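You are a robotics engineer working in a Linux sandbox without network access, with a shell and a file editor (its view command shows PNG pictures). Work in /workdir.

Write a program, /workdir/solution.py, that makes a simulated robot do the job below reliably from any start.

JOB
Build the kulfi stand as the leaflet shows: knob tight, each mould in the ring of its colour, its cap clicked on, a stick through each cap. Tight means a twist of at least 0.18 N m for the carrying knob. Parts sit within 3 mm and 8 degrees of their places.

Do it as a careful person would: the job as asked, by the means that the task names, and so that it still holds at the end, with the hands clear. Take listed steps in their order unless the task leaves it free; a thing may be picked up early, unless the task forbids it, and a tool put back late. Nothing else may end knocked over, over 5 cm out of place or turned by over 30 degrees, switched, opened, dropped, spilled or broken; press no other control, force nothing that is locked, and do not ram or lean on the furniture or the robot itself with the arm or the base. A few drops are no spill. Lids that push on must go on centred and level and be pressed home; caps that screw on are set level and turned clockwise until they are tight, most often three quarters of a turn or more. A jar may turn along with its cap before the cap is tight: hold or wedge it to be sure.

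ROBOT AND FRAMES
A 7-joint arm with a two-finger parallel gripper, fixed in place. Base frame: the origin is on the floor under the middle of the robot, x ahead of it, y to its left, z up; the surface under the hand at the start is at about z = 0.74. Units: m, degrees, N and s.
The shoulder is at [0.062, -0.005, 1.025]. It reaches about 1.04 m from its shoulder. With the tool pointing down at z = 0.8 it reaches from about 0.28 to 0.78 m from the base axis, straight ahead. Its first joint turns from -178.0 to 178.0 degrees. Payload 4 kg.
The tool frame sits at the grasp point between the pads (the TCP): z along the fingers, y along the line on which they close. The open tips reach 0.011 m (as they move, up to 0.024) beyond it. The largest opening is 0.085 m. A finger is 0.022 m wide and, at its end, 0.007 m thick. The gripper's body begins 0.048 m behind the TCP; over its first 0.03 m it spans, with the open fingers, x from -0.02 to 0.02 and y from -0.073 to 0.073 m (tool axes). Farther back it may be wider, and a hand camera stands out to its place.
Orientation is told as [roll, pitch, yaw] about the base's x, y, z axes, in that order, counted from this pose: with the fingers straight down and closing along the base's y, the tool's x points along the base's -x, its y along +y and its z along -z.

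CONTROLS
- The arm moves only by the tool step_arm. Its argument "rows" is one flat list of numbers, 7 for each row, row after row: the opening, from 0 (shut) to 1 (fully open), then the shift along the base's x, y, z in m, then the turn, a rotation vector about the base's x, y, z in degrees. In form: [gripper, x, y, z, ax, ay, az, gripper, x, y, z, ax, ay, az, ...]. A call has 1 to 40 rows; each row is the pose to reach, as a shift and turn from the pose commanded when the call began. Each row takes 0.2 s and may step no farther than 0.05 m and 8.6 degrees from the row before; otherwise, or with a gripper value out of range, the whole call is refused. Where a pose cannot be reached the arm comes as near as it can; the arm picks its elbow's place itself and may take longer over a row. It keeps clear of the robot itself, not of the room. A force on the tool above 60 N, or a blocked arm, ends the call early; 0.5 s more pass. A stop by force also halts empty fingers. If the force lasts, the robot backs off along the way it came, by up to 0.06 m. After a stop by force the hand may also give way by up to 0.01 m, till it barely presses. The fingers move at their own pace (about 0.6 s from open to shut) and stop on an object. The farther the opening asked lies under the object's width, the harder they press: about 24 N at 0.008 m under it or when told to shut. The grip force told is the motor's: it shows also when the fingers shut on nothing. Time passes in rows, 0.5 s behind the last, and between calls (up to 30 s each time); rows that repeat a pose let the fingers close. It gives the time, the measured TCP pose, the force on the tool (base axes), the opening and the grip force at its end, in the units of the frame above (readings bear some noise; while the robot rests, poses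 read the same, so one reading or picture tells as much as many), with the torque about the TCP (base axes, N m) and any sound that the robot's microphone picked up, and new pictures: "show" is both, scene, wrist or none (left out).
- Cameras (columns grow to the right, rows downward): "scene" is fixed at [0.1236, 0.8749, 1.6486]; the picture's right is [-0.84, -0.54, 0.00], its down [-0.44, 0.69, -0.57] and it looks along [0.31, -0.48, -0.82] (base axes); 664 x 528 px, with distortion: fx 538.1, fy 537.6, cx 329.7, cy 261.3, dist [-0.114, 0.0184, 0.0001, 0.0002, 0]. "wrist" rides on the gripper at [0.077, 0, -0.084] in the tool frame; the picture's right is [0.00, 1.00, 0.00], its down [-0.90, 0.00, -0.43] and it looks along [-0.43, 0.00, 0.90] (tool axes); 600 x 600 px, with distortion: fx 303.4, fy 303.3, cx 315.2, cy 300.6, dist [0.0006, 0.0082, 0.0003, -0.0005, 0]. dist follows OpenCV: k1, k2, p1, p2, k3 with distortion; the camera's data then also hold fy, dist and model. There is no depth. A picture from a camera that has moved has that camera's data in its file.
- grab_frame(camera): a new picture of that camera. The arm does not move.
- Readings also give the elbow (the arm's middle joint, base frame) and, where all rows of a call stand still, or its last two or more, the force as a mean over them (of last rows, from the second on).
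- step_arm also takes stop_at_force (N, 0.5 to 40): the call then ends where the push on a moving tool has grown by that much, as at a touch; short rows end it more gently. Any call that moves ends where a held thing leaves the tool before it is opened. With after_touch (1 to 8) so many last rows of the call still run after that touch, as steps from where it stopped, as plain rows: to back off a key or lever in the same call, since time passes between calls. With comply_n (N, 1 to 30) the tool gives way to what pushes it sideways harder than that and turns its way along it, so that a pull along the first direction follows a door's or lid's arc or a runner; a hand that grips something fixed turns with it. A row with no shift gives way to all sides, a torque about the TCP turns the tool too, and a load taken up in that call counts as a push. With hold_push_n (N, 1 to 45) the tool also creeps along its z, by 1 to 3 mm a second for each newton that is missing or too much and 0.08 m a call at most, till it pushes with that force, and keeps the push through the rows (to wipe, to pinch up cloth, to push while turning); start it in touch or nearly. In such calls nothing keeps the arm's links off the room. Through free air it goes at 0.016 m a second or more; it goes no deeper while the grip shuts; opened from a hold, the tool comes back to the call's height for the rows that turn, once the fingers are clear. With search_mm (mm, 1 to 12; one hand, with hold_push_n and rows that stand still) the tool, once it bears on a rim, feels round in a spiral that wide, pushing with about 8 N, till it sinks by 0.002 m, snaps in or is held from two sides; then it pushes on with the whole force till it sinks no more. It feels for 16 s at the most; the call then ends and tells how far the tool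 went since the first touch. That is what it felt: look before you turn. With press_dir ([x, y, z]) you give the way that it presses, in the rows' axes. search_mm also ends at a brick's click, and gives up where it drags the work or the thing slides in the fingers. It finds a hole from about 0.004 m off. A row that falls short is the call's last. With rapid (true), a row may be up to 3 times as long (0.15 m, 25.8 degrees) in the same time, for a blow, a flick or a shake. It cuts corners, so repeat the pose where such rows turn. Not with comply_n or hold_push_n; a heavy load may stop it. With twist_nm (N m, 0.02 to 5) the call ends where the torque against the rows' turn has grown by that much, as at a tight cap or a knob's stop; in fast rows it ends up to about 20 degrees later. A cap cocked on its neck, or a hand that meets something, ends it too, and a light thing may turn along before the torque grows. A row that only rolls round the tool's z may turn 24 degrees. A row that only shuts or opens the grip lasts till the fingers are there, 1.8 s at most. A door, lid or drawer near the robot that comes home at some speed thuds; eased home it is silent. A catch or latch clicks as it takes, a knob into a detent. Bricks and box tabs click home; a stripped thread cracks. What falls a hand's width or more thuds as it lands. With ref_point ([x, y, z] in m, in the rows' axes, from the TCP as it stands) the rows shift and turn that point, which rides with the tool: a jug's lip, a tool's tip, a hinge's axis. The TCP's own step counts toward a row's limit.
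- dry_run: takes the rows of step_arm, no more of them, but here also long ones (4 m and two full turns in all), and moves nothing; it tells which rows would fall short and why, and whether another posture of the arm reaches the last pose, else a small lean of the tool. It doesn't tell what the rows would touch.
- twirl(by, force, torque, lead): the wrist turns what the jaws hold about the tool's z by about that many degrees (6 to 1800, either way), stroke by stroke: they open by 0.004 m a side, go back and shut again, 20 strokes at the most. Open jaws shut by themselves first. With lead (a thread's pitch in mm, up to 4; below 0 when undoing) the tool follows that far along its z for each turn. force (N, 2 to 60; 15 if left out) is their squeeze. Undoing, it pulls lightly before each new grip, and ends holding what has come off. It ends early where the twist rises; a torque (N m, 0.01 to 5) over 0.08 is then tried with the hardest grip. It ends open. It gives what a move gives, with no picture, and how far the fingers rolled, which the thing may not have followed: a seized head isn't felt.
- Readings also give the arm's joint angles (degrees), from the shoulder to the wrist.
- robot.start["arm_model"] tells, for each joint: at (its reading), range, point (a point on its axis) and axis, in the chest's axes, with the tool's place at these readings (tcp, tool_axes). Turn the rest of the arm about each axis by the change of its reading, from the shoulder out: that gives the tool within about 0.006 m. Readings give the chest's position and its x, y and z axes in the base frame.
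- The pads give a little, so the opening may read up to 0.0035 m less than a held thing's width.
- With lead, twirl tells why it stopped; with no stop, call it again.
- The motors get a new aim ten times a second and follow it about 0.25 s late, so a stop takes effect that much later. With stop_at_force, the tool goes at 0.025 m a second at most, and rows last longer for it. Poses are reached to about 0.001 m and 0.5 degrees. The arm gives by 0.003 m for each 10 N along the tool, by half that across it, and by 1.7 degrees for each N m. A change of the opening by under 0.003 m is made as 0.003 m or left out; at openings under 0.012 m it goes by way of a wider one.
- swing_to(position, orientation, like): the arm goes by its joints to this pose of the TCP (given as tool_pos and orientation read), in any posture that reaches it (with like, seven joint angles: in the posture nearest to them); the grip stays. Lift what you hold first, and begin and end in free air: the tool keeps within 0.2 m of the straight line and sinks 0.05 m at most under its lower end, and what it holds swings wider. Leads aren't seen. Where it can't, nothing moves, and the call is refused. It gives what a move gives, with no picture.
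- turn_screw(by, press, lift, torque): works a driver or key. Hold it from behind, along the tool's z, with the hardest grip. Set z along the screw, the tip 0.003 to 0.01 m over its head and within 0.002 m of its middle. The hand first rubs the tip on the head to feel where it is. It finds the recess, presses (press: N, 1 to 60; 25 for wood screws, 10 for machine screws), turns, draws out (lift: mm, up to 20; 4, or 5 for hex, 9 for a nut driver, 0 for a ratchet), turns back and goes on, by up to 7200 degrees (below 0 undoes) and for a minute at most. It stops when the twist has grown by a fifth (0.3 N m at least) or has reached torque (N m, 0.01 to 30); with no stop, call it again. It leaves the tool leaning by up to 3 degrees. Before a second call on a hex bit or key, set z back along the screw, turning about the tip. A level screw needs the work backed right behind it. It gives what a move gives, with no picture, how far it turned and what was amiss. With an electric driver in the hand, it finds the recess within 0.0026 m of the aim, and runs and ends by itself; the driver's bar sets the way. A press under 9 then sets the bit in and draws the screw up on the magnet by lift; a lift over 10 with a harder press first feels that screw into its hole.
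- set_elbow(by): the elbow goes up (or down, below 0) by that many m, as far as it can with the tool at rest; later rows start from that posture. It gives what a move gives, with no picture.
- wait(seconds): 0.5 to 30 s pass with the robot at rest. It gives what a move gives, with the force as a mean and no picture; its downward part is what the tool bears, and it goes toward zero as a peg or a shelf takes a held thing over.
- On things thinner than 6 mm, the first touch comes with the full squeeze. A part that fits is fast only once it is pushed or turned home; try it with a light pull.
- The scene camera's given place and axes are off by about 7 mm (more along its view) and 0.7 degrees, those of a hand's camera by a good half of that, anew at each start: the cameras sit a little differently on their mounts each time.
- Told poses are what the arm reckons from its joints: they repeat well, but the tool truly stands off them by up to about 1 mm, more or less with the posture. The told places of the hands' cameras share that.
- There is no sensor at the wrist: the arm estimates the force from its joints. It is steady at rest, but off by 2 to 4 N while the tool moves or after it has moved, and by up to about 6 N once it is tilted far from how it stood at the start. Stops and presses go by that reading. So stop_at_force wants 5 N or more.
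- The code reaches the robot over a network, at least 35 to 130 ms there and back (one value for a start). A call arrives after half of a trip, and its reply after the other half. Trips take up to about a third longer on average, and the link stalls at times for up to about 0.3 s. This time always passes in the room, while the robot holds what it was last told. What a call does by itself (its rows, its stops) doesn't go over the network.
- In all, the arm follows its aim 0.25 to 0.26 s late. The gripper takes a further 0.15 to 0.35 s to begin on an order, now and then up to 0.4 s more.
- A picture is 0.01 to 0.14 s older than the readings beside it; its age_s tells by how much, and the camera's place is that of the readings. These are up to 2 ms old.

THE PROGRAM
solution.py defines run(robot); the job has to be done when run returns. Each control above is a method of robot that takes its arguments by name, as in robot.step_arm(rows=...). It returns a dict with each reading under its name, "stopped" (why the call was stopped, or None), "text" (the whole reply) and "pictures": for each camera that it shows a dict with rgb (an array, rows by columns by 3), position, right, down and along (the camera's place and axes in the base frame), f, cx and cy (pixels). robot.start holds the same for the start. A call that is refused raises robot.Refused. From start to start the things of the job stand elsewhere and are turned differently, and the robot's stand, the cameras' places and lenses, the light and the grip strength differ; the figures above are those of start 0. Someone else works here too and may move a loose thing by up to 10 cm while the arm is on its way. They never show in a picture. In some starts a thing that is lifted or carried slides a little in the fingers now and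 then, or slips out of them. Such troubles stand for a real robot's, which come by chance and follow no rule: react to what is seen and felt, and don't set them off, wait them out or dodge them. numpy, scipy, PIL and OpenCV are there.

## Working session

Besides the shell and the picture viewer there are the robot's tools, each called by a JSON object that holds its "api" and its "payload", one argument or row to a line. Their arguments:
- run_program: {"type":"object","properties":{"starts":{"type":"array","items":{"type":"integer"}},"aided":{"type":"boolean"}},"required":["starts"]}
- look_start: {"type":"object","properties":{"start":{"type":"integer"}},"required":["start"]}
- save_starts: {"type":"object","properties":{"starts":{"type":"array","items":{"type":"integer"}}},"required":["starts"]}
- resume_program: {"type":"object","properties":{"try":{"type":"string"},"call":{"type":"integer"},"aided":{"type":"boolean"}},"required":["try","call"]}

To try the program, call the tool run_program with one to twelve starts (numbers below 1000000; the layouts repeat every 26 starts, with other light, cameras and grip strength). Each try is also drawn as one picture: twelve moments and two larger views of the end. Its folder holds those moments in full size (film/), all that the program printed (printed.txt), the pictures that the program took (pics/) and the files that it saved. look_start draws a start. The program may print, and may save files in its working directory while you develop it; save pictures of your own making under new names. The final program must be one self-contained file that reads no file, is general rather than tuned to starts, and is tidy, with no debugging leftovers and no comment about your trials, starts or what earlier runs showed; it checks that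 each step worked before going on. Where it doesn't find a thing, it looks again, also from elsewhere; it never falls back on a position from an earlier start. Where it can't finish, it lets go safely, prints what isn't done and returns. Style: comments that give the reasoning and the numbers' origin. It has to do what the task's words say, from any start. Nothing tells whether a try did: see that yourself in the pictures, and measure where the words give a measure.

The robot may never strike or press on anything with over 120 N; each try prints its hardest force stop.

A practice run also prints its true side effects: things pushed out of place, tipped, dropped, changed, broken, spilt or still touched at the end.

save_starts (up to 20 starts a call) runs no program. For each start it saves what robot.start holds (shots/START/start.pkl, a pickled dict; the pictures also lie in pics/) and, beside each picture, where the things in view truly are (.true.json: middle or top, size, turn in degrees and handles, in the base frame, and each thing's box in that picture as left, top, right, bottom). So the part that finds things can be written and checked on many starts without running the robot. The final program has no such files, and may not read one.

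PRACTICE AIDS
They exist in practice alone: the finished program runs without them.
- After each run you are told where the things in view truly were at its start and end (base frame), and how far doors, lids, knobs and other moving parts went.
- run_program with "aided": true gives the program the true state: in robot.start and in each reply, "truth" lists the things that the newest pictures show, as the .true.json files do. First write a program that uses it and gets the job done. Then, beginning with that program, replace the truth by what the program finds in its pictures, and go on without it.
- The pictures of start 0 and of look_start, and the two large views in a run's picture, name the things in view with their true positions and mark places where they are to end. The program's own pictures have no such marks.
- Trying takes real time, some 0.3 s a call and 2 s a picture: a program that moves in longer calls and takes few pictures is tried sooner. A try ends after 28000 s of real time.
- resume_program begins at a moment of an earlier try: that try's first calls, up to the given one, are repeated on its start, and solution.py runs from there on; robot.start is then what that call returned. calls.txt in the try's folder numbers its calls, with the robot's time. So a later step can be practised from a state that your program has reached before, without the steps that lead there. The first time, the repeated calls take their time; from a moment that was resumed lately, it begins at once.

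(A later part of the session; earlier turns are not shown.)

```bash
cd /workdir && cat src/70_plan.py; cat src/60_ground.py
```

```text
# ---------------------------------------------------------------- choosing grasps and ways

# Where the pads may bear, in mm: from and to what height, how far to the side of the axis, the width there,
# and the height that they have to stay above to clear the part itself and its neighbours in the stand.
Zone = collections.namedtuple("Zone", "low high side width limit")
ZONES = {STAND: [Zone(119, 132, 3, 8.1, 121.5)], DISH: [Zone(5, 18, 12, 28, 6.9)], PLATE: [Zone(5, 18.8, 3, 25.6, 6.3)],
         SPACER: [Zone(1, 42, 3, 17.6, 14)], KNOB: [Zone(17, 29, 3, 33, -40)],
         MOULD: [Zone(44, 71, 3, 41, 54), Zone(44, 71, 3, 41, 60), Zone(44, 53, 3, 41, 0), Zone(6, 18, 3, 32, -20)],
         CAP: [Zone(1, 11, 3, 47.6, -40), Zone(12, 19, 3, 14.6, 12.8)],
         STICK: [Zone(85, 124, 2, 5.4, 96), Zone(85, 124, 2, 5.4, 109), Zone(50, 75, 2, 5.4, 0),
                 Zone(72, 97, 2, 5.4, 0)]}
SLANTS = sorted({sign * slant for sign in (1, -1) for slant in (0, 4, 8, 12, 16, *np.arange(22.5, 181, 7.5))})
LEAST_ROOM = 1 * MM
MOST_LEAN = 69  # of the tool; beyond that the gripper's plug meets the table before the fingers do
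AWKWARD = 6.0  # the cost of a move from which on a new grip is worth its while; an easy one costs 1 to 3
HEMMED_IN = 10.0  # the cost from which on the stand is first moved away from a part
HOVER = 8 * MM  # how far above its first gate a part is lined up
REST_RISE = 30 * MM  # how far a part comes straight down on to the table
LET_GO = 8 * MM  # how much wider than a part the fingers open to leave it

# tool is the tool's pose in the part's frame; start and goal are the part's poses.
Move = collections.namedtuple("Move", "cost tool width opening start goal", defaults=[None] * 5)
NO_MOVE = Move(np.inf)


@functools.cache
def pad_places(zone, slant):
    """For a tool slanted against the part's axis: places of the TCP in the part's xz plane, the length of the
    pads' bearing (mm) at each, and the pad's points from the TCP."""
    across, back = (values.ravel() for values in np.meshgrid(np.arange(-10.5, 11), np.arange(0.0, 37)))
    inside = np.hypot(np.maximum(np.abs(across) - 7.5, 0), np.maximum(3 - back, 0)) <= 3.2  # rounded corners
    across, back, tip = across[inside], back[inside], fingertip(zone.width * MM) / MM
    axes = tool_axes(0, slant)
    pad = np.c_[across, 0 * across, tip - back] @ axes.T
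    worth = (1 - 0.4 * (across / 11) ** 2) * np.exp(-((back - 10) / 25) ** 2)  # best a little behind the tip
    places = np.array([(side, 0, height) for side in np.arange(-12, 13)
                       for height in np.arange(zone.low - 12, zone.high + 12, 0.5)]) - tip * axes[:, 2]
    places = places[places[:, 2] + pad[:, 2].min() >= zone.limit]
    bearing = np.array([np.clip(np.minimum(height - zone.low, zone.high - height), 0, 1)
                        * np.maximum(1 - np.abs(side) / zone.side, 0) @ worth / zone.side
                        for side, _, height in ((place + pad).T for place in places)])
    return places[bearing > 3] * MM, bearing[bearing > 3], pad * MM


def grasps(part):
    """Ways to hold the part where it lies; the pads close across its axis, on a line that is about level.

    For each (zone, slant, pad place, spin): the poses that the part may count as having, with their costs.
    """
    found = collections.defaultdict(list)
    floor = max(apply(part.pose, part.shape.surface)[:, 2].min(), TABLE_Z - MM)
    # As deep as the floor allows, and less deep, for where something low is in the way. A stick may jut out.
    levels = [floor + lift * MM for lift in (1.3, 4, 11.3, 30)] + [TABLE_Z + 2 * MM] * (part.shape is STICK)
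    spins = np.arange(0, 360, {DISH: 90, STICK: 15 if part.tilt < 45 else 7.5}.get(part.shape, 15))
    for start, zone, spin, slant in itertools.product(same_poses(part), ZONES[part.shape], spins, SLANTS):
        frame = start @ pose(axes=turn(Z, spin))
        up = frame[2, :3]
        if abs(up[1]) > 0.45 or angle_between(tool_axes(0, slant)[:, 2], -up) > MOST_LEAN:
            continue
        places, bearing, pad = pad_places(zone, slant)
        lowest = frame[2, 3] + places @ up + (pad @ up).min() - abs(up[1]) * (zone.width / 2 + 10) * MM
        cost = abs(slant) / 45 + 2 * abs(up[1])
        for usable in (bearing * (lowest > level) for level in levels):
            if usable.any():
                starts = found[zone, slant, usable.argmax(), spin * part.shape.keyed]
                if not starts or starts[-1][1] is not frame and starts[-1][1] is not start:
                    starts.append((cost + 8 / usable.max(), start if part.shape.keyed else frame))
    return found


def same_poses(part):
    """A round part's pose with its y axis level. If its ends are alike, any that is not below may be its top."""
    if part.shape.keyed:
        return [part.pose]
    axes = [part.pose[:3, 2]]
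    if part.shape in (STICK, SPACER):
        axes = [axis for axis in (axes[0], -axes[0]) if axis[2] > -0.5]
    sides = [unit(cross(Z, axis)) if abs(axis[2]) < 0.999 else unit(cross(axis, X)) for axis in axes]
    return [pose(part.middle - part.shape.height / 2 * axis, np.array([cross(side, axis), side, axis]).T)
            for axis, side in zip(axes, sides)]


def cost_of(option):
    return option[0]


def cheapest(options, surcharge, limit):
    """Of sorted (cost, pose) options, the one that costs least with its surcharge, which is slow to work out."""
    best = np.inf, None
    for cost, frame in options:
        if cost >= min(limit, best[0]):
            break
        best = min(best, (cost + surcharge(frame), frame), key=cost_of)
    return best


class Planner:
    def __init__(self, scene, kin):
        self.scene, self.kin = scene, kin
        self.misses = np.zeros((0, 3))  # where the fingertips were meant to be in grips that failed

    def note_attempt(self, tool, opening):
        """It counts as a miss unless it is struck out again."""
        self.misses = np.vstack([self.misses, apply(tool, hand_at(opening).tips)])

    def strike_attempt(self):
        self.misses = self.misses[:-2]

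    def doubt(self, tool, opening):
        """What it costs that a grip is like one that failed, which tells of something there that is not known."""
        return 2 * np.exp(-(norm(apply(tool, hand_at(opening).tips)[:, None] - self.misses) / (12 * MM)) ** 2).sum()

    def strain(self, tool, rise, leeway=0):
        """What it costs the arm to work at a pose and that far straight above it; infinite if it cannot."""
        lean = angle_between(tool[:3, 2], -Z)
        if lean > MOST_LEAN + leeway:
            return np.inf
        margin = min(self.kin.margin(tool), self.kin.margin(shifted(tool, rise * Z)))
        if margin < -leeway:
            return np.inf
        return max(12 - margin, 0) / 25 + (self.kin.joints(tool)[6] / 160) ** 4 + lean / 150

    @staticmethod
    def crowding(room, tool, widths, rise, leeway=0):
        """What it costs that things are near the hand there, and on its way straight down."""
        least = min(room.of_hand(tool, width) for width in widths) + leeway
        for height in np.arange(15 * MM, rise, 15 * MM):
            if least >= LEAST_ROOM:
                least = min(least, room.of_hand(shifted(tool, height * Z), max(widths)) + leeway)
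        return np.inf if least < LEAST_ROOM else 6 * MM / least - 6 * MM / FAR

    def best_move(self, part, goals, rise, suits=lambda zone, slant, bearing: True):
        """The cheapest way to take the part to one of the goals, which are (cost, pose), coming down by rise."""
        at_start, at_goal = Room(self.scene, [part], part), Room(self.scene, [part])
        options, best = [], NO_MOVE
        for (zone, slant, place, spin), starts in grasps(part).items():
            tcp, bearing = (values[place] for values in pad_places(zone, slant)[:2])
            tool = pose(axes=turn(Z, spin)) @ pose(tcp, tool_axes(0, slant))
            picks = sorted(((cost + self.strain(start @ tool, 45 * MM), start) for cost, start in starts), key=cost_of)
            if suits(zone, slant, bearing) and np.isfinite(picks[0][0]) and goals:
                places = sorted(((cost + self.strain(goal @ tool, rise), goal) for cost, goal in goals), key=cost_of)
                options.append((picks[0][0] + places[0][0], tool, zone.width * MM, picks, places))

        def picking(start):
            return min((self.crowding(at_start, start @ tool, (width + 2 * MM, opening), 60 * MM) + cost
                        + self.doubt(start @ tool, opening), opening)
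                       for cost, opening in ((0, width + 14 * MM), (0.4, width + 6 * MM)))

        def placing(goal):
            return self.crowding(at_goal, goal @ tool, (width, width + LET_GO), rise)

        for least, tool, width, picks, places in sorted(options, key=cost_of):
            if least < best.cost:
                place_cost, goal = cheapest(places, placing, best.cost - picks[0][0])
                pick_cost, start = cheapest(picks, lambda start: picking(start)[0], min(best.cost, 99) - place_cost)
                if pick_cost + place_cost < best.cost:
                    best = Move(pick_cost + place_cost, tool, width, picking(start)[1], start, goal)
        return best

    def best_goal(self, held, width, goals, rise):
        """The cheapest of the goals for a part as it is held, or None. The leeway is for a grip off its plan."""
        room, tool = Room(self.scene), inverse(held.pose)

        def placing(goal):
            return self.crowding(room, shifted(goal @ tool, 2 * MM * Z), (width, width + LET_GO), rise, 1 * MM)

        places = sorted(((cost + self.strain(goal @ tool, rise, 3), goal) for cost, goal in goals), key=cost_of)
        return cheapest(places, placing, 99)[1]

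    def seats(self, part):
        spins = range(0, 360, 90 if part.shape.keyed else 10)
        seats = [(0, seat_of(part) @ pose(axes=turn(Z, spin))) for spin in spins]
        if part.shape is PLATE:  # as the leaflet shows it: the blue and green rings at the back
            seats = [(1.5 * (seat[:3, 0] @ self.scene.area.frame[:3, 0] < 0.707), seat) for _, seat in seats]
        return seats

    def ledges(self, stick):
        """Places where a stick juts out 40 mm over a board's edge, costed by the slanted grip that is to follow.

        On a flat floor, slanted pads would get it only by their corners, between which it swivels at a touch.
        """
        grid, room, rests = self.scene.ground.grid, Room(self.scene, [stick]), []
        depth, nearest = ndimage.distance_transform_edt(grid[..., 2] == BOARD_Z, return_indices=True)
        spots, beyond = grid[depth == 5], grid[tuple(nearest)][depth == 5]
        corner = ndimage.maximum_filter(depth, 15)[depth == 5] < 11.5  # there the outline is least certain
        for index in strongest(spots, 1.0 - corner, 40, 0.03):
            lie = (pose(spots[index] + STICK.radius * Z, turn(Z, heading(beyond[index] - spots[index])) @ turn(Y, 90))
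                   @ pose(-STICK.middle))
            if not corner[index] and room.of_part(STICK, shifted(lie, 12 * MM * Z)) > 11 * MM:
                tool = lie @ pose([-14 * MM, 0, 118 * MM], tool_axes(180, -52.5))
                cost = self.strain(tool, 45 * MM) + self.crowding(room, tool, [20 * MM], 60 * MM)
                rests += [(cost + self.doubt(tool, 20 * MM), lie @ pose(axes=turn(Z, roll))) for roll in (0, 180)]
        return rests

    def rests(self, part):
        """Places on free table, for a new grip. What is laid down points sideways, to leave both ends in reach."""
        if part.shape is STICK:
            return self.ledges(part)
        ground, shape = self.scene.ground, part.shape
        free = ground.bare & ~ground.under(self.scene.others(part))
        space = (ndimage.distance_transform_edt(np.pad(free, 1))[1:-1, 1:-1] * CELL - shape.bound).ravel()
        spots = ground.grid.reshape(-1, 3)
        behind_edge = np.cumsum(np.maximum.accumulate(ground.bare), axis=0).ravel() * CELL  # things can roll
        merit = (np.minimum(space, 0.10) - 0.4 * np.abs(norm(spots[:, :2] - self.kin.shoulder[:2]) - 0.52)
                 + 0.5 * np.minimum(behind_edge, 0.2) - 0.06 * norm(spots - part.middle) - (space < 20 * MM))
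        ways, rests = [(0, 0, 0, range(0, 180, 20))], []
        if shape is CAP:
            # The hand cannot turn it right over, and on its edge it does not stay. But let go with a tilt of under
            # 67 degrees, where its middle is over its rim, it tips upright; a few mm of lift make room for the camera.
            ways += [(*way, range(0, 360, 15))
                     for way in ((2, 30, 1), (3, 45, 1), (4, 57, 5), (6, 57, 15), (15, 180, 0))]
        elif part.tilt > 60 and not shape.keyed:  # a mould lies on its taper
            ways.append((4, 77.6 if shape is MOULD else 90, 0, (-120, -105, -90, -75, 75, 90, 105, 120)))
        for cost, tilt, lift, spins in ways:
            axes = turn(Y, tilt)
            lie = pose(np.r_[-(axes @ shape.middle)[:2], lift * MM - (shape.surface @ axes[2]).min()], axes)
            rests += [(cost + 10 * (merit.max() - merit[index]),
                       pose(spots[index], turn(Z, self.kin.azimuth(spots[index]) + spin))
                       @ lie @ pose(axes=turn(Z, roll)))
                      for index in strongest(spots, merit, 4, 0.1) for spin in spins for roll in (0, 180)]
        return rests

    def to_seat(self, part):
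        def suits(zone, slant, bearing):
            if part.shape is STICK:  # at other slants the camera sees it from the side, or the pads hide its tip
                return zone.limit > 0 and bearing > 8 and -55 < slant < 20
            # The knob is turned, and a cap is pressed home by its top, in the grip that sets it on.
            return part.shape not in (KNOB, CAP) or abs(slant) < 25 and zone.low > 10

        return self.best_move(part, self.seats(part), part.gates[0] + HOVER, suits)

    def next_move(self, part):
        """The move to the part's seat or, if there is no good one, to a rest; and whether it is the former."""
        direct = self.to_seat(part)
        if direct.cost > AWKWARD and not stands_in_holder(part):
            move = self.best_move(part, self.rests(part), REST_RISE)
            onward = self.to_seat(part.at(move.goal)).cost if move.cost < np.inf and move.goal[2, 2] > 0.9 else 0
            if max(move.cost, onward) < direct.cost - 1:
                return move, False
        return direct, True

    def way_for_stand(self, part):
        """The shift of the stand over free table that gives most room to a part beside it; None if none would help."""
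        scene, here, stay = self.scene, self.scene.stand.pose[:3, 3], np.zeros(3)
        room, points = Room(scene, [part, *scene.built]), apply(part.pose, part.shape.surface)
        walls = KDTree(np.vstack([room.things, room.floor])[:, :2])

        def distances(shift):
            return norm((points - here - shift)[:, :2])

        def gaps(shift):
            return np.array([walls.query((here + shift)[:2])[0], distances(shift).min()]) - STAND.radius

        def free(shift):  # what it all but touches now, it may pass as closely
            return norm(scene.put_aside + shift) < 0.15 and all(gaps(shift) > np.minimum(gaps(stay), 10 * MM) - 2 * MM)

        def merit(shift):  # at 0.17 m from the post the hand has all the room it needs; at 0.55 m the arm works best
            return (np.minimum(distances(shift), 0.17).mean() - 0.1 * norm(shift)
                    - 0.2 * abs(self.kin.radius(here + shift) - 0.55))

        best = max((shift for way in range(0, 360, 5)
                    for shift in itertools.takewhile(free, np.outer(np.arange(0.01, 0.15, 0.01), towards(way)))),
                   key=merit, default=stay)
        return best if merit(best) > merit(stay) + 5 * MM and distances(stay).mean() > STAND.radius else None

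    def stand_grip(self, handle, shift):
        """The tool's pose, in the stand's frame, in which to carry the stand by this part of it; or None."""
        zone, room, options = ZONES[handle.shape][0], Room(self.scene, [handle]), []
        for spin, slant in itertools.product(range(0, 360, 15), range(-24, 25, 8)):
            places, bearing, _ = pad_places(zone, slant)
            tool = handle.pose @ pose(axes=turn(Z, spin)) @ pose(places[bearing.argmax()], tool_axes(0, slant))
            options.append((self.strain(tool, 45 * MM) + self.strain(shifted(tool, shift), 45 * MM), tool))
        cost, tool = cheapest(sorted(options, key=cost_of),
                              lambda tool: self.crowding(room, tool, [(zone.width + 14) * MM], 45 * MM), 99)
        return inverse(self.scene.stand.pose) @ tool if cost < np.inf else None

    def route(self, start, end, room_at):
        """Up, round and down again, no higher than it takes to pass everything with room to spare.

        Returns the way up and the rest. From under the stand's plate, the way up begins with a step to the side.
        """
        def column(tool, height):
            rises = np.linspace(0, height - tool[2, 3], int((height - tool[2, 3]) / 0.02) + 2)[1:]
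            return [tool] + [self.kin.drawn_in(shifted(tool, rise * Z)) for rise in rises]

        def passes(poses, need, leaving=False):
            return all(self.kin.margin(tool) > least_margin and room_at(tool, leaving) >= need for tool in poses)

        least_margin = min(-6, self.kin.margin(start) - 3, self.kin.margin(end) - 3)
        tight = [min(room - 1.5 * MM, LEAST_ROOM) for room in (room_at(start, True), room_at(end))]
        lowest = max(start[2, 3], end[2, 3])
        asides = ([shifted(start, 0.01 * step * towards(way)) for step in range(steps + 1)]
                  for steps in (0, 2, 4, 8) for way in range(0, 360, 45))
        aside = next((way for way in asides if passes(way + column(way[-1], lowest + 0.06), tight[0], True)), [start])
        for need, detour in ((18 * MM, False), (18 * MM, True), (8 * MM, False), (8 * MM, True)):
            for height in np.arange(lowest, max(lowest, 1.1) + 0.05, 0.015):
                up, down = aside[:-1] + column(aside[-1], height), column(end, height)
                stops = [up[-1], down[-1]]
                if detour:  # in front of the boards, fingers down
                    stops[1:1] = [self.kin.from_polar([self.kin.azimuth(tool[:3, 3]), 0.45, height, 0, 0, 0, 0])
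                                  for tool in stops]
                across = [tool for a, b in zip(stops, stops[1:]) for tool in self.kin.arc(a, b)]
                if (passes(across[::3], need) and passes(up[-1:] + across, need) and passes(across[:5], need, True)
                        and passes(up[1:], tight[0], True) and passes(down[1:], tight[1])):
                    return up, across + down[::-1]  # the corner's pose comes twice, or the arm's lag would cut it
        raise Setback("there is no free way for the hand")
# ---------------------------------------------------------------- the table and what else is on it

CELL = 5 * MM


def seen_as(views, points, mask_of, parts=()):
    """For each point, how many views show it within the mask, and how many show it at all."""
    hits, counts = np.zeros(len(points)), np.zeros(len(points))
    for view in views:
        free = blanked(open_sight(view), view, parts)
        cell = cells(view.rgb, view.project(points))
        hits += free[cell] * mask_of(view)[cell]
        counts += free[cell]
    return hits, counts


def wooden(view):
    return paint_gaps(view, "wood") < 0


@cached
def bare(view):
    """Where the table shows. It is some 4 % greener than the leaflet, the steel and the floor."""
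    red, green, blue = np.moveaxis(cv2.GaussianBlur(balanced(view), (0, 0), 2.5), 2, 0)
    mask = (np.abs(green - 0.7 * red - 0.3 * blue) < 0.025 * green) & (np.abs(red - blue) < 0.07 * green)
    return cv2.morphologyEx(np.uint8(mask), cv2.MORPH_OPEN, np.ones((7, 7), np.uint8)) > 0


def patches(mask, least):
    """The cells, as (column, row), of each patch in the mask that is larger than least square metres."""
    labels, count = ndimage.label(ndimage.binary_opening(mask, np.ones((5, 5))))
    found = [np.argwhere(labels.T == label + 1).astype(np.int32) for label in range(count)]
    return [patch for patch in found if len(patch) * CELL ** 2 > least]


def board_cells(views, grid, parts=()):
    """The cells of a level grid that lie on a board: a rectangle of wood within the table's outline."""
    def mostly(mask_of, share):
        hits, counts = seen_as(views, grid.reshape(-1, 3), mask_of, parts)
        return (hits > share * counts).reshape(grid.shape[:2])

    table, boards = patches(mostly(bare, 0.3), 0.05), np.zeros(grid.shape[:2], np.uint8)
    for patch in patches(ndimage.binary_closing(mostly(wooden, 0.45), iterations=2), 0.005) if table else ():
        if cv2.pointPolygonTest(cv2.convexHull(np.vstack(table)), patch.mean(0), True) * CELL > 0.03:
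            cv2.fillConvexPoly(boards, np.round(cv2.boxPoints(cv2.minAreaRect(patch))).astype(np.int32), 1)
    return boards > 0


def work_area(views, kin):
    """The rectangle round the two boards, its x pointing away from the robot; None if no board shows."""
    grid = Region(pose([*kin.shoulder[:2], TABLE_Z]), (1.05, 1.05)).grid(CELL, BOARD_Z)
    boards = grid[board_cells(views, grid) & (norm(grid[..., :2] - kin.shoulder[:2]) > 0.28)]
    if not len(boards):
        return None
    middle, sides, angle = cv2.minAreaRect(boards[:, :2].astype(np.float32))
    away = kin.azimuth(middle) + wrap(angle + 90 * (sides[0] > sides[1]) - kin.azimuth(middle), 180)
    return Region(pose([*middle, TABLE_Z], turn(Z, away)), np.sort(sides) / 2)


class Ground:
    """Heights of all that is not a part of the job: bare table, boards, and clutter such as leaflet and cloth."""

    STEEPEST = 1.45  # the leaflet leans back at 53 degrees

    def __init__(self, views, region, parts):
        self.region = region
        grid = region.grid(CELL, TABLE_Z)
        size = grid.shape[:2]
        table, shown = (count.reshape(size) for count in seen_as(views, grid.reshape(-1, 3), bare, parts))
        boards = board_cells(views, region.grid(CELL, BOARD_Z), parts)
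        self.bare = (table > 0.15 * shown) & ~boards
        self.floor = np.where(ndimage.binary_erosion(boards, iterations=3), BOARD_Z, TABLE_Z)  # where that is certain

        # Clutter rises from its near edge, up to the lowest line of sight that passes over it on to the table.
        clutter = ndimage.binary_opening((shown > 0) & ~self.bare & ~boards & ~self.under(parts), np.ones((5, 5)))
        clutter = ndimage.binary_closing(clutter, np.ones((7, 7))) & (np.cumsum(self.bare, axis=0) > 10)
        row = np.indices(size)[0]
        rise = (self.STEEPEST * CELL * (row - 0.5 - np.maximum.accumulate(row * ~clutter)))[clutter]
        for height in np.arange(0.30, 0.015, -0.01):
            passed, _ = seen_as(views, grid[clutter] + height * Z, bare)
            rise = np.where((passed > 0) | (height == 0.30), np.minimum(rise, height), rise)
        grid[boards, 2] = BOARD_Z
        grid[clutter, 2] += rise
        self.grid, self.boards, self.clutter = grid, grid[boards], grid[clutter]

    def cell(self, point):
        index = np.round((apply(inverse(self.region.frame), point)[..., :2] + self.region.half) / CELL).astype(int)
        return tuple(np.moveaxis(np.clip(index, 0, np.array(self.bare.shape) - 1), -1, 0))

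    def under(self, parts):
        covered = np.zeros_like(self.bare)
        for part in parts:
            covered[self.cell(apply(part.pose, part.shape.surface))] = True
        return covered
```

```bash
cd /workdir && cat src/55_search.py src/42_parts.py
```

```text
# ---------------------------------------------------------------- finding parts

PROBES = 48  # edge points in a template
SLANT_STEP = 4.0  # degrees between templates


@functools.cache
def templates(shape):
    """Edge points (from the middle) and tangents of the round pieces, for each angle between axis and sight.

    Also how much each template counts: one with more edges explains more of a picture.
    """
    rows, lengths = [], []
    for slant in np.radians(np.arange(SLANT_STEP / 2, 180, SLANT_STEP)):
        eye = shape.middle + 0.3 * np.array([np.sin(slant), 0, np.cos(slant)])
        points, across = shape.edges(eye, round_only=True)
        chosen = np.linspace(0, len(points) - 1, PROBES).astype(int)
        rows.append([points[chosen] - shape.middle, unit(np.cross(across, points - eye))[chosen]])
        lengths.append(len(points))
    return np.array(rows, np.float32), np.array(lengths) / max(lengths)


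def template_scores(part, views, middles, axes, slack):
    """For many guesses at once: how far the share of edges that are met within slack lies above chance."""
    table, worth = templates(part.shape)
    hits, counts = np.zeros(len(middles)), np.zeros(len(middles))
    for view, first in itertools.product(views, range(0, len(middles), 2000)):
        places = apply(inverse(view.camera), middles[first:first + 2000])
        shown = np.flatnonzero(pick(open_sight(view), view.pixels(places)) * (norm(places) < view.range))
        places, up = places[shown], axes[first + shown] @ view.camera[:3, :3]
        side = unit(np.cross(places, up))
        slants = (np.degrees(np.arccos(np.clip(-(unit(places) * up).sum(1), -0.9999, 1))) / SLANT_STEP).astype(int)
        frames = np.stack([np.cross(side, up), side, up], 1).astype(np.float32)
        points, tangents = (table[slants] @ frames[:, None]).swapaxes(0, 1)
        points += places[:, None].astype(np.float32)
        pixels = view.pixels(points)
        along = tangents[..., :2] * points[..., 2:] - points[..., :2] * tangents[..., 2:]
        ways = np.round(np.arctan2(along[..., 0], -along[..., 1]) * (EDGE_WAYS / np.pi)).astype(int) % EDGE_WAYS
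        cell = cells(view.rgb, pixels)
        allowed = 1.2 + slack * view.focal[0] / places[:, 2:]
        hit = np.maximum(1 - (edge_gaps(view)[(ways, *cell)] / (4 * allowed)) ** 2, 0)
        if part.plain:
            hit *= np.where(paint_gaps(view, part.paints[0])[cell] < allowed + 1, 1, 0.3)
        seen = open_sight(view)[cell]
        hits[first + shown] += ((hit - CHANCE) * seen).sum(1) * worth[slants]
        counts[first + shown] += seen.sum(1)
    return hits / np.maximum(counts + 0.3 * PROBES, 1.8 * PROBES)  # one view alone proves little


def resting_axes(shape):
    """Where a loose part's axis may point: it stands, is propped on an edge, is upside down or lies."""
    def cone(tilt, count):
        return [turn(towards(way), tilt) @ Z for way in np.arange(count) * 360 / count]
    if shape is STICK:
        return [Z] + cone(90, 90)[:45]
    if shape is SPACER:
        return [Z] + cone(90, 20)[:10]
    if shape.radius > 50 * MM:
        return [Z] + (cone(9, 6) + cone(20, 10) if shape is not STAND else [])
    return [Z, -Z] + (cone(22, 6) + cone(160, 6) + cone(90, 12) if shape is CAP else cone(85, 20))


def likely_places(part, views, places):
    """Those of the places where most views that look there show the part's paints."""
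    votes, counts = np.zeros(len(places)), np.zeros(len(places))
    for view in views:
        local = apply(inverse(view.camera), places).astype(np.float32)
        cell = cells(view.rgb, view.pixels(local))
        seen = open_sight(view)[cell] * (norm(local) < view.range)
        near = [paint_gaps(view, paint)[cell] * local[:, 2] / view.focal[0] < part.paint_gap for paint in part.paints]
        votes += seen * (np.mean(near, axis=0) > 0.7)
        counts += seen
    return places[(votes >= 2) & (votes > 0.6 * counts)]


def vacant(places, others):
    """Which places no known part takes up. A stick is so thin that guesses 1 cm off may still mean that stick."""
    free = np.ones(len(places), bool)
    for other in others:
        free &= other.shape.distance(apply(inverse(other.pose), places)) > (10 if other.shape is STICK else 2) * MM
    return free


def strongest(middles, scores, count, apart):
    """Indices of the best guesses that lie apart from each other."""
    left, chosen = np.argsort(-scores), []
    while len(left) and len(chosen) < count:
        chosen.append(left[0])
        left = left[norm(middles[left] - middles[left[0]]) > apart]
    return chosen


def resting_guesses(part, views, region, step, axes, highest):
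    """Middles and axes for every likely place and way of resting, with the underside between the table and highest."""
    shape = part.shape
    axes = np.array(resting_axes(shape) if axes is None else axes)
    depths = -((shape.surface - shape.middle) @ np.c_[norm(axes[:, :2]), 0 * axes[:, 2], axes[:, 2]].T).min(0)
    levels = np.arange(TABLE_Z + depths.min(), highest + depths.max(), 5 * MM)
    resting = (levels[:, None] - depths > TABLE_Z - 3 * MM) & (levels[:, None] - depths < highest)
    for z, fitting in zip(levels[resting.any(1)], resting[resting.any(1)]):
        places = likely_places(part, views, region.grid(step, z).reshape(-1, 3))
        yield np.repeat(places, fitting.sum(), axis=0), np.tile(axes[fitting], (len(places), 1))


@cached
def wood_lines(view):
    """Straight edges of something wooden, each as the rays to its two ends, in the camera's frame."""
    red = np.uint8(np.clip(150 * balanced(view)[..., 0], 0, 255))
    blue = np.uint8(np.clip(200 * balanced(view)[..., 2], 0, 255))
    found = [cv2.createLineSegmentDetector().detect(image)[0] for image in (red, blue)]
    ends = np.vstack([np.zeros((1, 2, 2))] + [lines.reshape(-1, 2, 2) for lines in found if lines is not None])
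    lens = np.array([[view.focal[0], 0, view.centre[0]], [0, view.focal[1], view.centre[1]], [0, 0, 1]])
    rays = unit(np.insert(cv2.undistortPoints(ends.reshape(-1, 1, 2), lens, view.dist).reshape(-1, 2, 2), 2, 1, axis=2))
    return rays[(norm(ends[:, 0] - ends[:, 1]) > 20) & (pick(paint_gaps(view, "wood"), ends.mean(1)) < 3)]


def line_guesses(views, region):
    """Middles and axes for a stick at any slant and height: where a line of one view meets a line of another."""
    for first, second in itertools.permutations(views, 2):
        rays, others = (wood_lines(view) @ view.camera[:3, :3].T for view in (first, second))
        normals = np.cross(others[:, 0], others[:, 1])
        depths = normals @ (second.eye - first.eye) / (rays @ normals.T + 1e-12)
        a, b = np.moveaxis(first.eye + depths[..., None] * rays[:, :, None], 1, 0)
        cosines = np.einsum("ijk,jek->ije", unit((a + b) / 2 - second.eye), others)
        meet = ((cosines.min(2) > (others[:, 0] * others[:, 1]).sum(1)) & (norm(a - b) < 1.1 * STICK.height)
                & (np.abs(a[..., 2] - TABLE_Z - 0.09) < 0.095) & region.holds(a))
        for end, way in ((a[meet], unit(b - a)[meet]), (b[meet], unit(a - b)[meet])):
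            yield end + STICK.height / 2 * way, way * np.where(way[:, 2:] < 0, -1, 1)


def rough_poses(part, views, region, others, count, axes=None, highest=TABLE_Z + 20 * MM, before=()):
    """The best guesses at the part's pose: all are scored, then the best are jittered and scored ever more strictly.

    Edges of the boards look much like a fallen stick, so for that, what the views before its fall show does not count.
    """
    shape, rng = part.shape, np.random.default_rng(0)
    step = 6 * MM if shape.radius > 50 * MM else 4 * MM if part.plain else 3 * MM
    fallen_stick = shape is STICK and axes is None
    guesses = [*resting_guesses(part, views, region, step, axes, highest), *line_guesses(views * fallen_stick, region)]
    middles, ups = map(np.vstack, zip(*guesses))
    scores = template_scores(part, views, middles, ups, step)
    kept = np.flatnonzero(scores > 0.03)
    kept = kept[vacant(middles[kept], others)]
    middles, ups, scores = middles[kept], ups[kept], scores[kept]
    if fallen_stick:
        scores -= np.maximum(template_scores(part, before, middles, ups, step), 0) * (ups[:, 2] < 0.97)
    chosen = strongest(middles, scores, 8 * count + 8, 1.2 * step)
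    middles, ups, scores = middles[chosen], ups[chosen], scores[chosen]
    for size in step * np.array([0.8, 0.6, 0.45, 0.3, 0.2]) if chosen else ():
        jitter = rng.normal(0, 0.7 * size, (2, len(middles), 60, 3)) * (np.arange(60) > 0)[:, None]
        middles, ups = middles[:, None] + jitter[0], unit(ups[:, None] + 1.5 * jitter[1] / shape.bound)
        scores = template_scores(part, views, middles.reshape(-1, 3), ups.reshape(-1, 3), size).reshape(-1, 60)
        best = np.arange(len(scores)), scores.argmax(1)
        middles, ups, scores = middles[best], ups[best], scores[best] * vacant(middles[best], others)
    return [(pose(middles[i] - shape.height / 2 * ups[i], shortest_turn(Z, ups[i])), scores[i])
            for i in strongest(middles, scores, count, 12 * MM)]


class Region:
    """A rectangle of the table: a level frame and the half sizes along its x and y."""

    def __init__(self, frame, half):
        self.frame, self.half = frame, np.array(half)

    def grid(self, step, z):
        x, y = np.meshgrid(*[np.arange(-half, half + step / 2, step) for half in self.half], indexing="ij")
        return apply(self.frame, np.stack([x, y, np.full_like(x, z - self.frame[2, 3])], -1))

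    def holds(self, point):
        return (np.abs(apply(inverse(self.frame), point)[..., :2]) < self.half).all(-1)

    def grown(self, by):
        return Region(self.frame, self.half + by)


def best_spin(part, views, others):
    """The pose turned about its axis so that square sides, dimples and coloured rings lie where they show."""
    def score(frame):
        matches = [Match.of_part(part.at(frame), view, 2, others) for view in views]
        return sum((match.support(1.2) - CHANCE).sum() for match in matches)

    def turned(frame, angles):
        return [frame @ pose(axes=turn(Z, angle)) for angle in angles]

    best = max(turned(part.pose, range(0, 90, 4)), key=score)
    if part.shape is PLATE:
        best = max(turned(best, range(0, 360, 90)), key=lambda frame: paint_share(part.at(frame), views, others))
    return best


def paint_share(part, views, others=()):
    """How much of what should have the part's paint does."""
    if part.shape is PLATE:
        patches = [(colour, loop(24.7 * MM, 5 * MM, False, np.array(at) * MM)[0])
                   for colour, at in zip(COLOURS, RING_PLACES)]
    elif part.shape is SPACER:  # its side mirrors what is around, but its ends are grey
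        patches = [("grey", loop(7.2 * MM, SPACER.height * (part.pose[2, 2] > 0), False)[0])]
    elif part.shape is STAND:
        patches = [("grey", loop(50 * MM, 10 * MM, False)[0])]
    else:
        patches = [(part.paints[-1], part.shape.middle + 0.75 * (part.shape.surface[::5] - part.shape.middle))]
    found = [np.zeros(0)]
    for view, (paint, points) in itertools.product(views, patches):
        points = apply(part.pose, points)
        found.append(pick(paint_gaps(view, paint), view.project(points[in_sight(view, points, others)])) <= 1)
    return np.concatenate(found).sum() / (sum(map(len, found)) + 1)


def showing(part, views, count=6):
    """The nearest views that show some of the part."""
    points = apply(part.pose, part.shape.surface[::len(part.shape.surface) // 30])
    views = [view for view in views
             if norm(view.eye - part.middle) < view.range and in_sight(view, points).mean() > 0.3]
    return sorted(views, key=lambda view: norm(view.eye - part.middle))[:count]


def settle(part, views, others):
    """The close fit of a loose part. What is nearly level is taken as level, unless a tilt fits clearly better."""
    spin = 4 * part.shape.keyed
    if stands_in_holder(part):
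        part = part.at(pose([*part.middle[:2], BOARD_Z]))
        part = Fit(part, views, (4, 4, 0, 0, 0, 0), [*others, holder_of(part)], wide=True).part
        return Fit(part, views, (2, 2, 0.3, 1, 1, 0), [*others, holder_of(part)])
    free = track(part, views, (3, 3, 3, 4, 4, spin), (3, 3, 3, 6, 6, spin), others, axes=part.pose[:3, :3])
    lying = abs(free.part.tilt - 90) < 3.5  # a stick with one end on a board slopes by more
    if 30 < free.part.tilt < 150 and not lying:
        return free
    axis = free.pose[:3, 2]
    level = turned_about(free.pose, free.part.middle, shortest_turn(axis, unit(axis * (1 - Z if lying else Z))))
    flat = Fit(part.at(level), views, (3, 3, 3, 0, 0, 4 if lying else spin), others)
    return flat if flat.support > free.support - 0.04 else free


def hole_brightness(cap, views):
    """How bright the pictures are at the upper end of the cap's hole, which ought to be dark."""
    end = apply(cap.pose, (CAP.height if cap.tilt < 90 else CAP.hollow[1]) * Z)
    return np.mean([sample(smooth(view), view.project(end)).max() for view in views])


def holds_up(fit, views, others):
    """Real parts have over half of their edges met, and most of their paint."""
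    return fit.support > 0.45 and fit.seen > 1.3 and paint_share(fit.part, views, others) > 0.55


def find(part, views, region, others, **search):
    """The pose of the best guess that holds up in a close fit, or None."""
    for frame, score in rough_poses(part, views, region, others, 4, **search):
        guess = part.at(frame)
        near = showing(guess, views)
        if score < 0.1 or len(near) < 2:
            continue
        guesses = [guess]
        if part.shape.keyed:
            guess = Fit(guess, near, (3, 3, 3, 3, 3, 0), others).part
            guesses = [guess.at(best_spin(guess, near[:4], others))]
        elif part.shape is CAP:  # its body, 11 mm high, looks much the same either way up
            guesses.append(guess.at(frame @ pose(11 * MM * Z, turn(X, 180))))
        fit = min((settle(guess, near, others) for guess in guesses), key=lambda fit: hole_brightness(fit.part, near))
        log('find', part.name, score, fit.support, paint_share(fit.part, near, others), fit.seen, fit.part)
        if holds_up(fit, near, others) and vacant([fit.part.middle], others)[0]:
            return fit.pose
    return None


def find_on_carrier(part, views, others):
    """The pose of a part that was let go over its seat, and has slid home or caught on a gate; or None."""
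    fits = []
    for height in (0, *part.gates):
        guess = part.at(shifted(seat_of(part), height * Z))
        near = showing(guess, views, 4)
        if len(near) > 1:
            guess = guess.at(best_spin(guess, near, others)) if part.shape.keyed else guess
            fit = track(guess, near, (1, 1, 1, 1, 1, 3 * part.shape.keyed), (1.5, 1.5, 3, 4, 4, 0), others)
            fits += [fit] * bool(holds_up(fit, near, others))
    return max(fits, key=lambda fit: fit.support).pose if fits else None
# The parts' sizes in mm were measured by fitting these models to close pictures from several sides.
RING_OFFSET = 36.0  # the rings' middles lie this far along both sides of the square post
RING_PLACES = [(RING_OFFSET * x, RING_OFFSET * y) for x, y in ((1, 1), (1, -1), (-1, -1), (-1, 1))]
STAND = Shape([Solid((78, 2.5), (80, 4.4), (80, 7.4), (78, 10)), Solid((8.85, 10), (8.85, 58), square=True),
               Solid((5.9, 58), (5.9, 74.2), square=True), Solid((4.9, 74.2), (4.9, 118.2)),
               Solid((4.05, 118.2), (4.05, 132))], [mark(78, 10)])
DISH = Shape([Solid((72.9, 0), (72.9, 6.4)), Solid((13.85, 4), (13.85, 18), square=True)],
             [mark(70.25, 6.4), mark(9.6, 18, square=True)])
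PLATE = Shape([Solid((79.8, 0), (79.8, 5)), Solid((12.8, 5), (12.8, 18.8))],
              [mark(6.5, 18.8, square=True)] + [mark(size, 5, at=at) for at in RING_PLACES for size in (22.5, 26.85)])
SPACER = Shape([Solid((8.85, 0), (8.85, 42.6))],
               [mark(size, *end) for size in (5.75, 8.42) for end in ((42.6, 1), (0, -1))])
KNOB = Shape([Solid((9.5, 0), (9.5, 13)), Solid((9.5, 13), (16.3, 17), (16.3, 29), (14.05, 32))],
             [mark(4.6, 0, -1), mark(14.05, 32)])
MOULD = Shape([Solid((10.85, 0), (20.3, 43.5), (20.3, 72))], [mark(17.55, 72)])
CAP = Shape([Solid((23.45, 0), (23.75, 11.2)), Solid((7.45, 11.2), (7.45, 18.8))],
            [mark(3.1, 18.5), mark(21, 0, -1), mark(21, 8.5, -1), mark(3.1, 8.5, -1)], hollow=(21, 8.5))
STICK = Shape([Solid((2, 0), (2.7, 1), (2.7, 124), (2, 125))])
HOLDER = Shape([Solid((8.7, 0), (8.7, 26.5))])  # the wooden socket that a stick waits in
COLOURS = ("blue", "green", "yellow", "red")  # the plate's rings, in the order of RING_PLACES


class Part:
    """A thing of the job. Seen from any side, each of its paints lies within paint_gap of its middle."""

    def __init__(self, name, shape, paints=("edge",), paint_gap=11 * MM):
        self.name, self.shape, self.paints, self.paint_gap = name, shape, paints, paint_gap
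        self.pose = self.carrier = self.seat = self.gates = None

    def on(self, carrier, height, gates, at=(0, 0)):
        """Its place in the carrier's frame, in mm. Gates are the heights where it has to get past an edge."""
        self.carrier, self.seat = carrier, pose(np.array([*at, height]) * MM)
        self.gates = (np.array(gates) - height) * MM
        return self

    @property
    def middle(self):
        return apply(self.pose, self.shape.middle)

    @property
    def tilt(self):
        return angle_between(self.pose[:3, 2], Z)

    @property
    def plain(self):
        """Whether it is of one colour all over."""
        return len(self.paints) == 1 and self.paints[0] != "edge"

    def at(self, frame):
        other = copy.copy(self)
        other.pose = frame
        return other


def seat_of(part):
    """Where the part belongs, given where its carrier is: plumb under the carrier's edge that it meets first."""
    seat = part.carrier.pose @ part.seat
    return turned_about(seat, apply(seat, part.gates[0] * Z), shortest_turn(seat[:3, 2], Z))


def off_seat(part):
    """How far the part's middle is from its place on its carrier."""
    return norm(part.middle - apply(part.carrier.pose @ part.seat, part.shape.middle))


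def is_set_on(part):
    """Whether the part sits upright over its seat and is past its first gate."""
    offset = part.pose[:3, 3] - seat_of(part)[:3, 3]
    return norm(offset[:2]) < 5 * MM and -5 * MM < offset[2] < part.gates[0] - 1.5 * MM and part.tilt < 8


def stands_in_holder(part):
    return part.shape is STICK and part.tilt < 10 and part.pose[2, 3] < BOARD_Z + HOLDER.height + 5 * MM


def holder_of(stick):
    return Part("holder", HOLDER).at(pose([*apply(stick.pose, 13 * MM * Z)[:2], BOARD_Z]))


def sockets_beside(holders, away):
    """Points on top of the four low rings and the peg that share a board with the holders. Wood on wood, they show
    too faintly to be searched for; their places (mm from the holders' middle) and sizes have 1.5 mm to spare."""
    places = np.array([holder.pose[:3, 3] for holder in holders])
    across = cross(np.linalg.svd(places - places.mean(0))[2][0], Z)
    loops = [loop(size * MM, 9 * MM, False, (185 * MM, (52.5 - 70 * n) * MM)) for n in range(4) for size in (12.5, 19)]
    loops += [loop(6.5 * MM, height * MM, False, (0, -97.5 * MM)) for height in (8, 16)]
    board = pose(places.mean(0), turn(Z, heading(across * (across @ away))))
    return apply(board, np.vstack([points for points, _ in loops]))


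def parts_of_the_job():
    """In the leaflet's order."""
    stand = Part("stand", STAND)
    dish = Part("drip dish", DISH, ("slate",), 13 * MM).on(stand, 10, (132, 58))
    plate = Part("holder plate", PLATE, COLOURS, 36 * MM).on(stand, 58, (132, 118.2, 74.2))
    spacer = Part("spacer tube", SPACER).on(stand, 76.8, (132, 118.2))
    knob = Part("knob", KNOB, ("black",), 1 * MM).on(stand, 119.4, (132,))
    moulds = [Part(f"{colour} mould", MOULD, (colour,), 1 * MM).on(plate, -44, (5, -36), at)
              for colour, at in zip(COLOURS, RING_PLACES)]
    caps = [Part(f"{colour} cap", CAP, (colour,), 1 * MM).on(mould, 64, (72,))
            for colour, mould in zip(COLOURS, moulds)]
    sticks = [Part(f"stick for the {cap.name}", STICK, ("edge", "wood"), 4 * MM).on(cap, -61, (19.2,)) for cap in caps]
    return [stand, dish, plate, spacer, knob, *moulds, *caps, *sticks]
```

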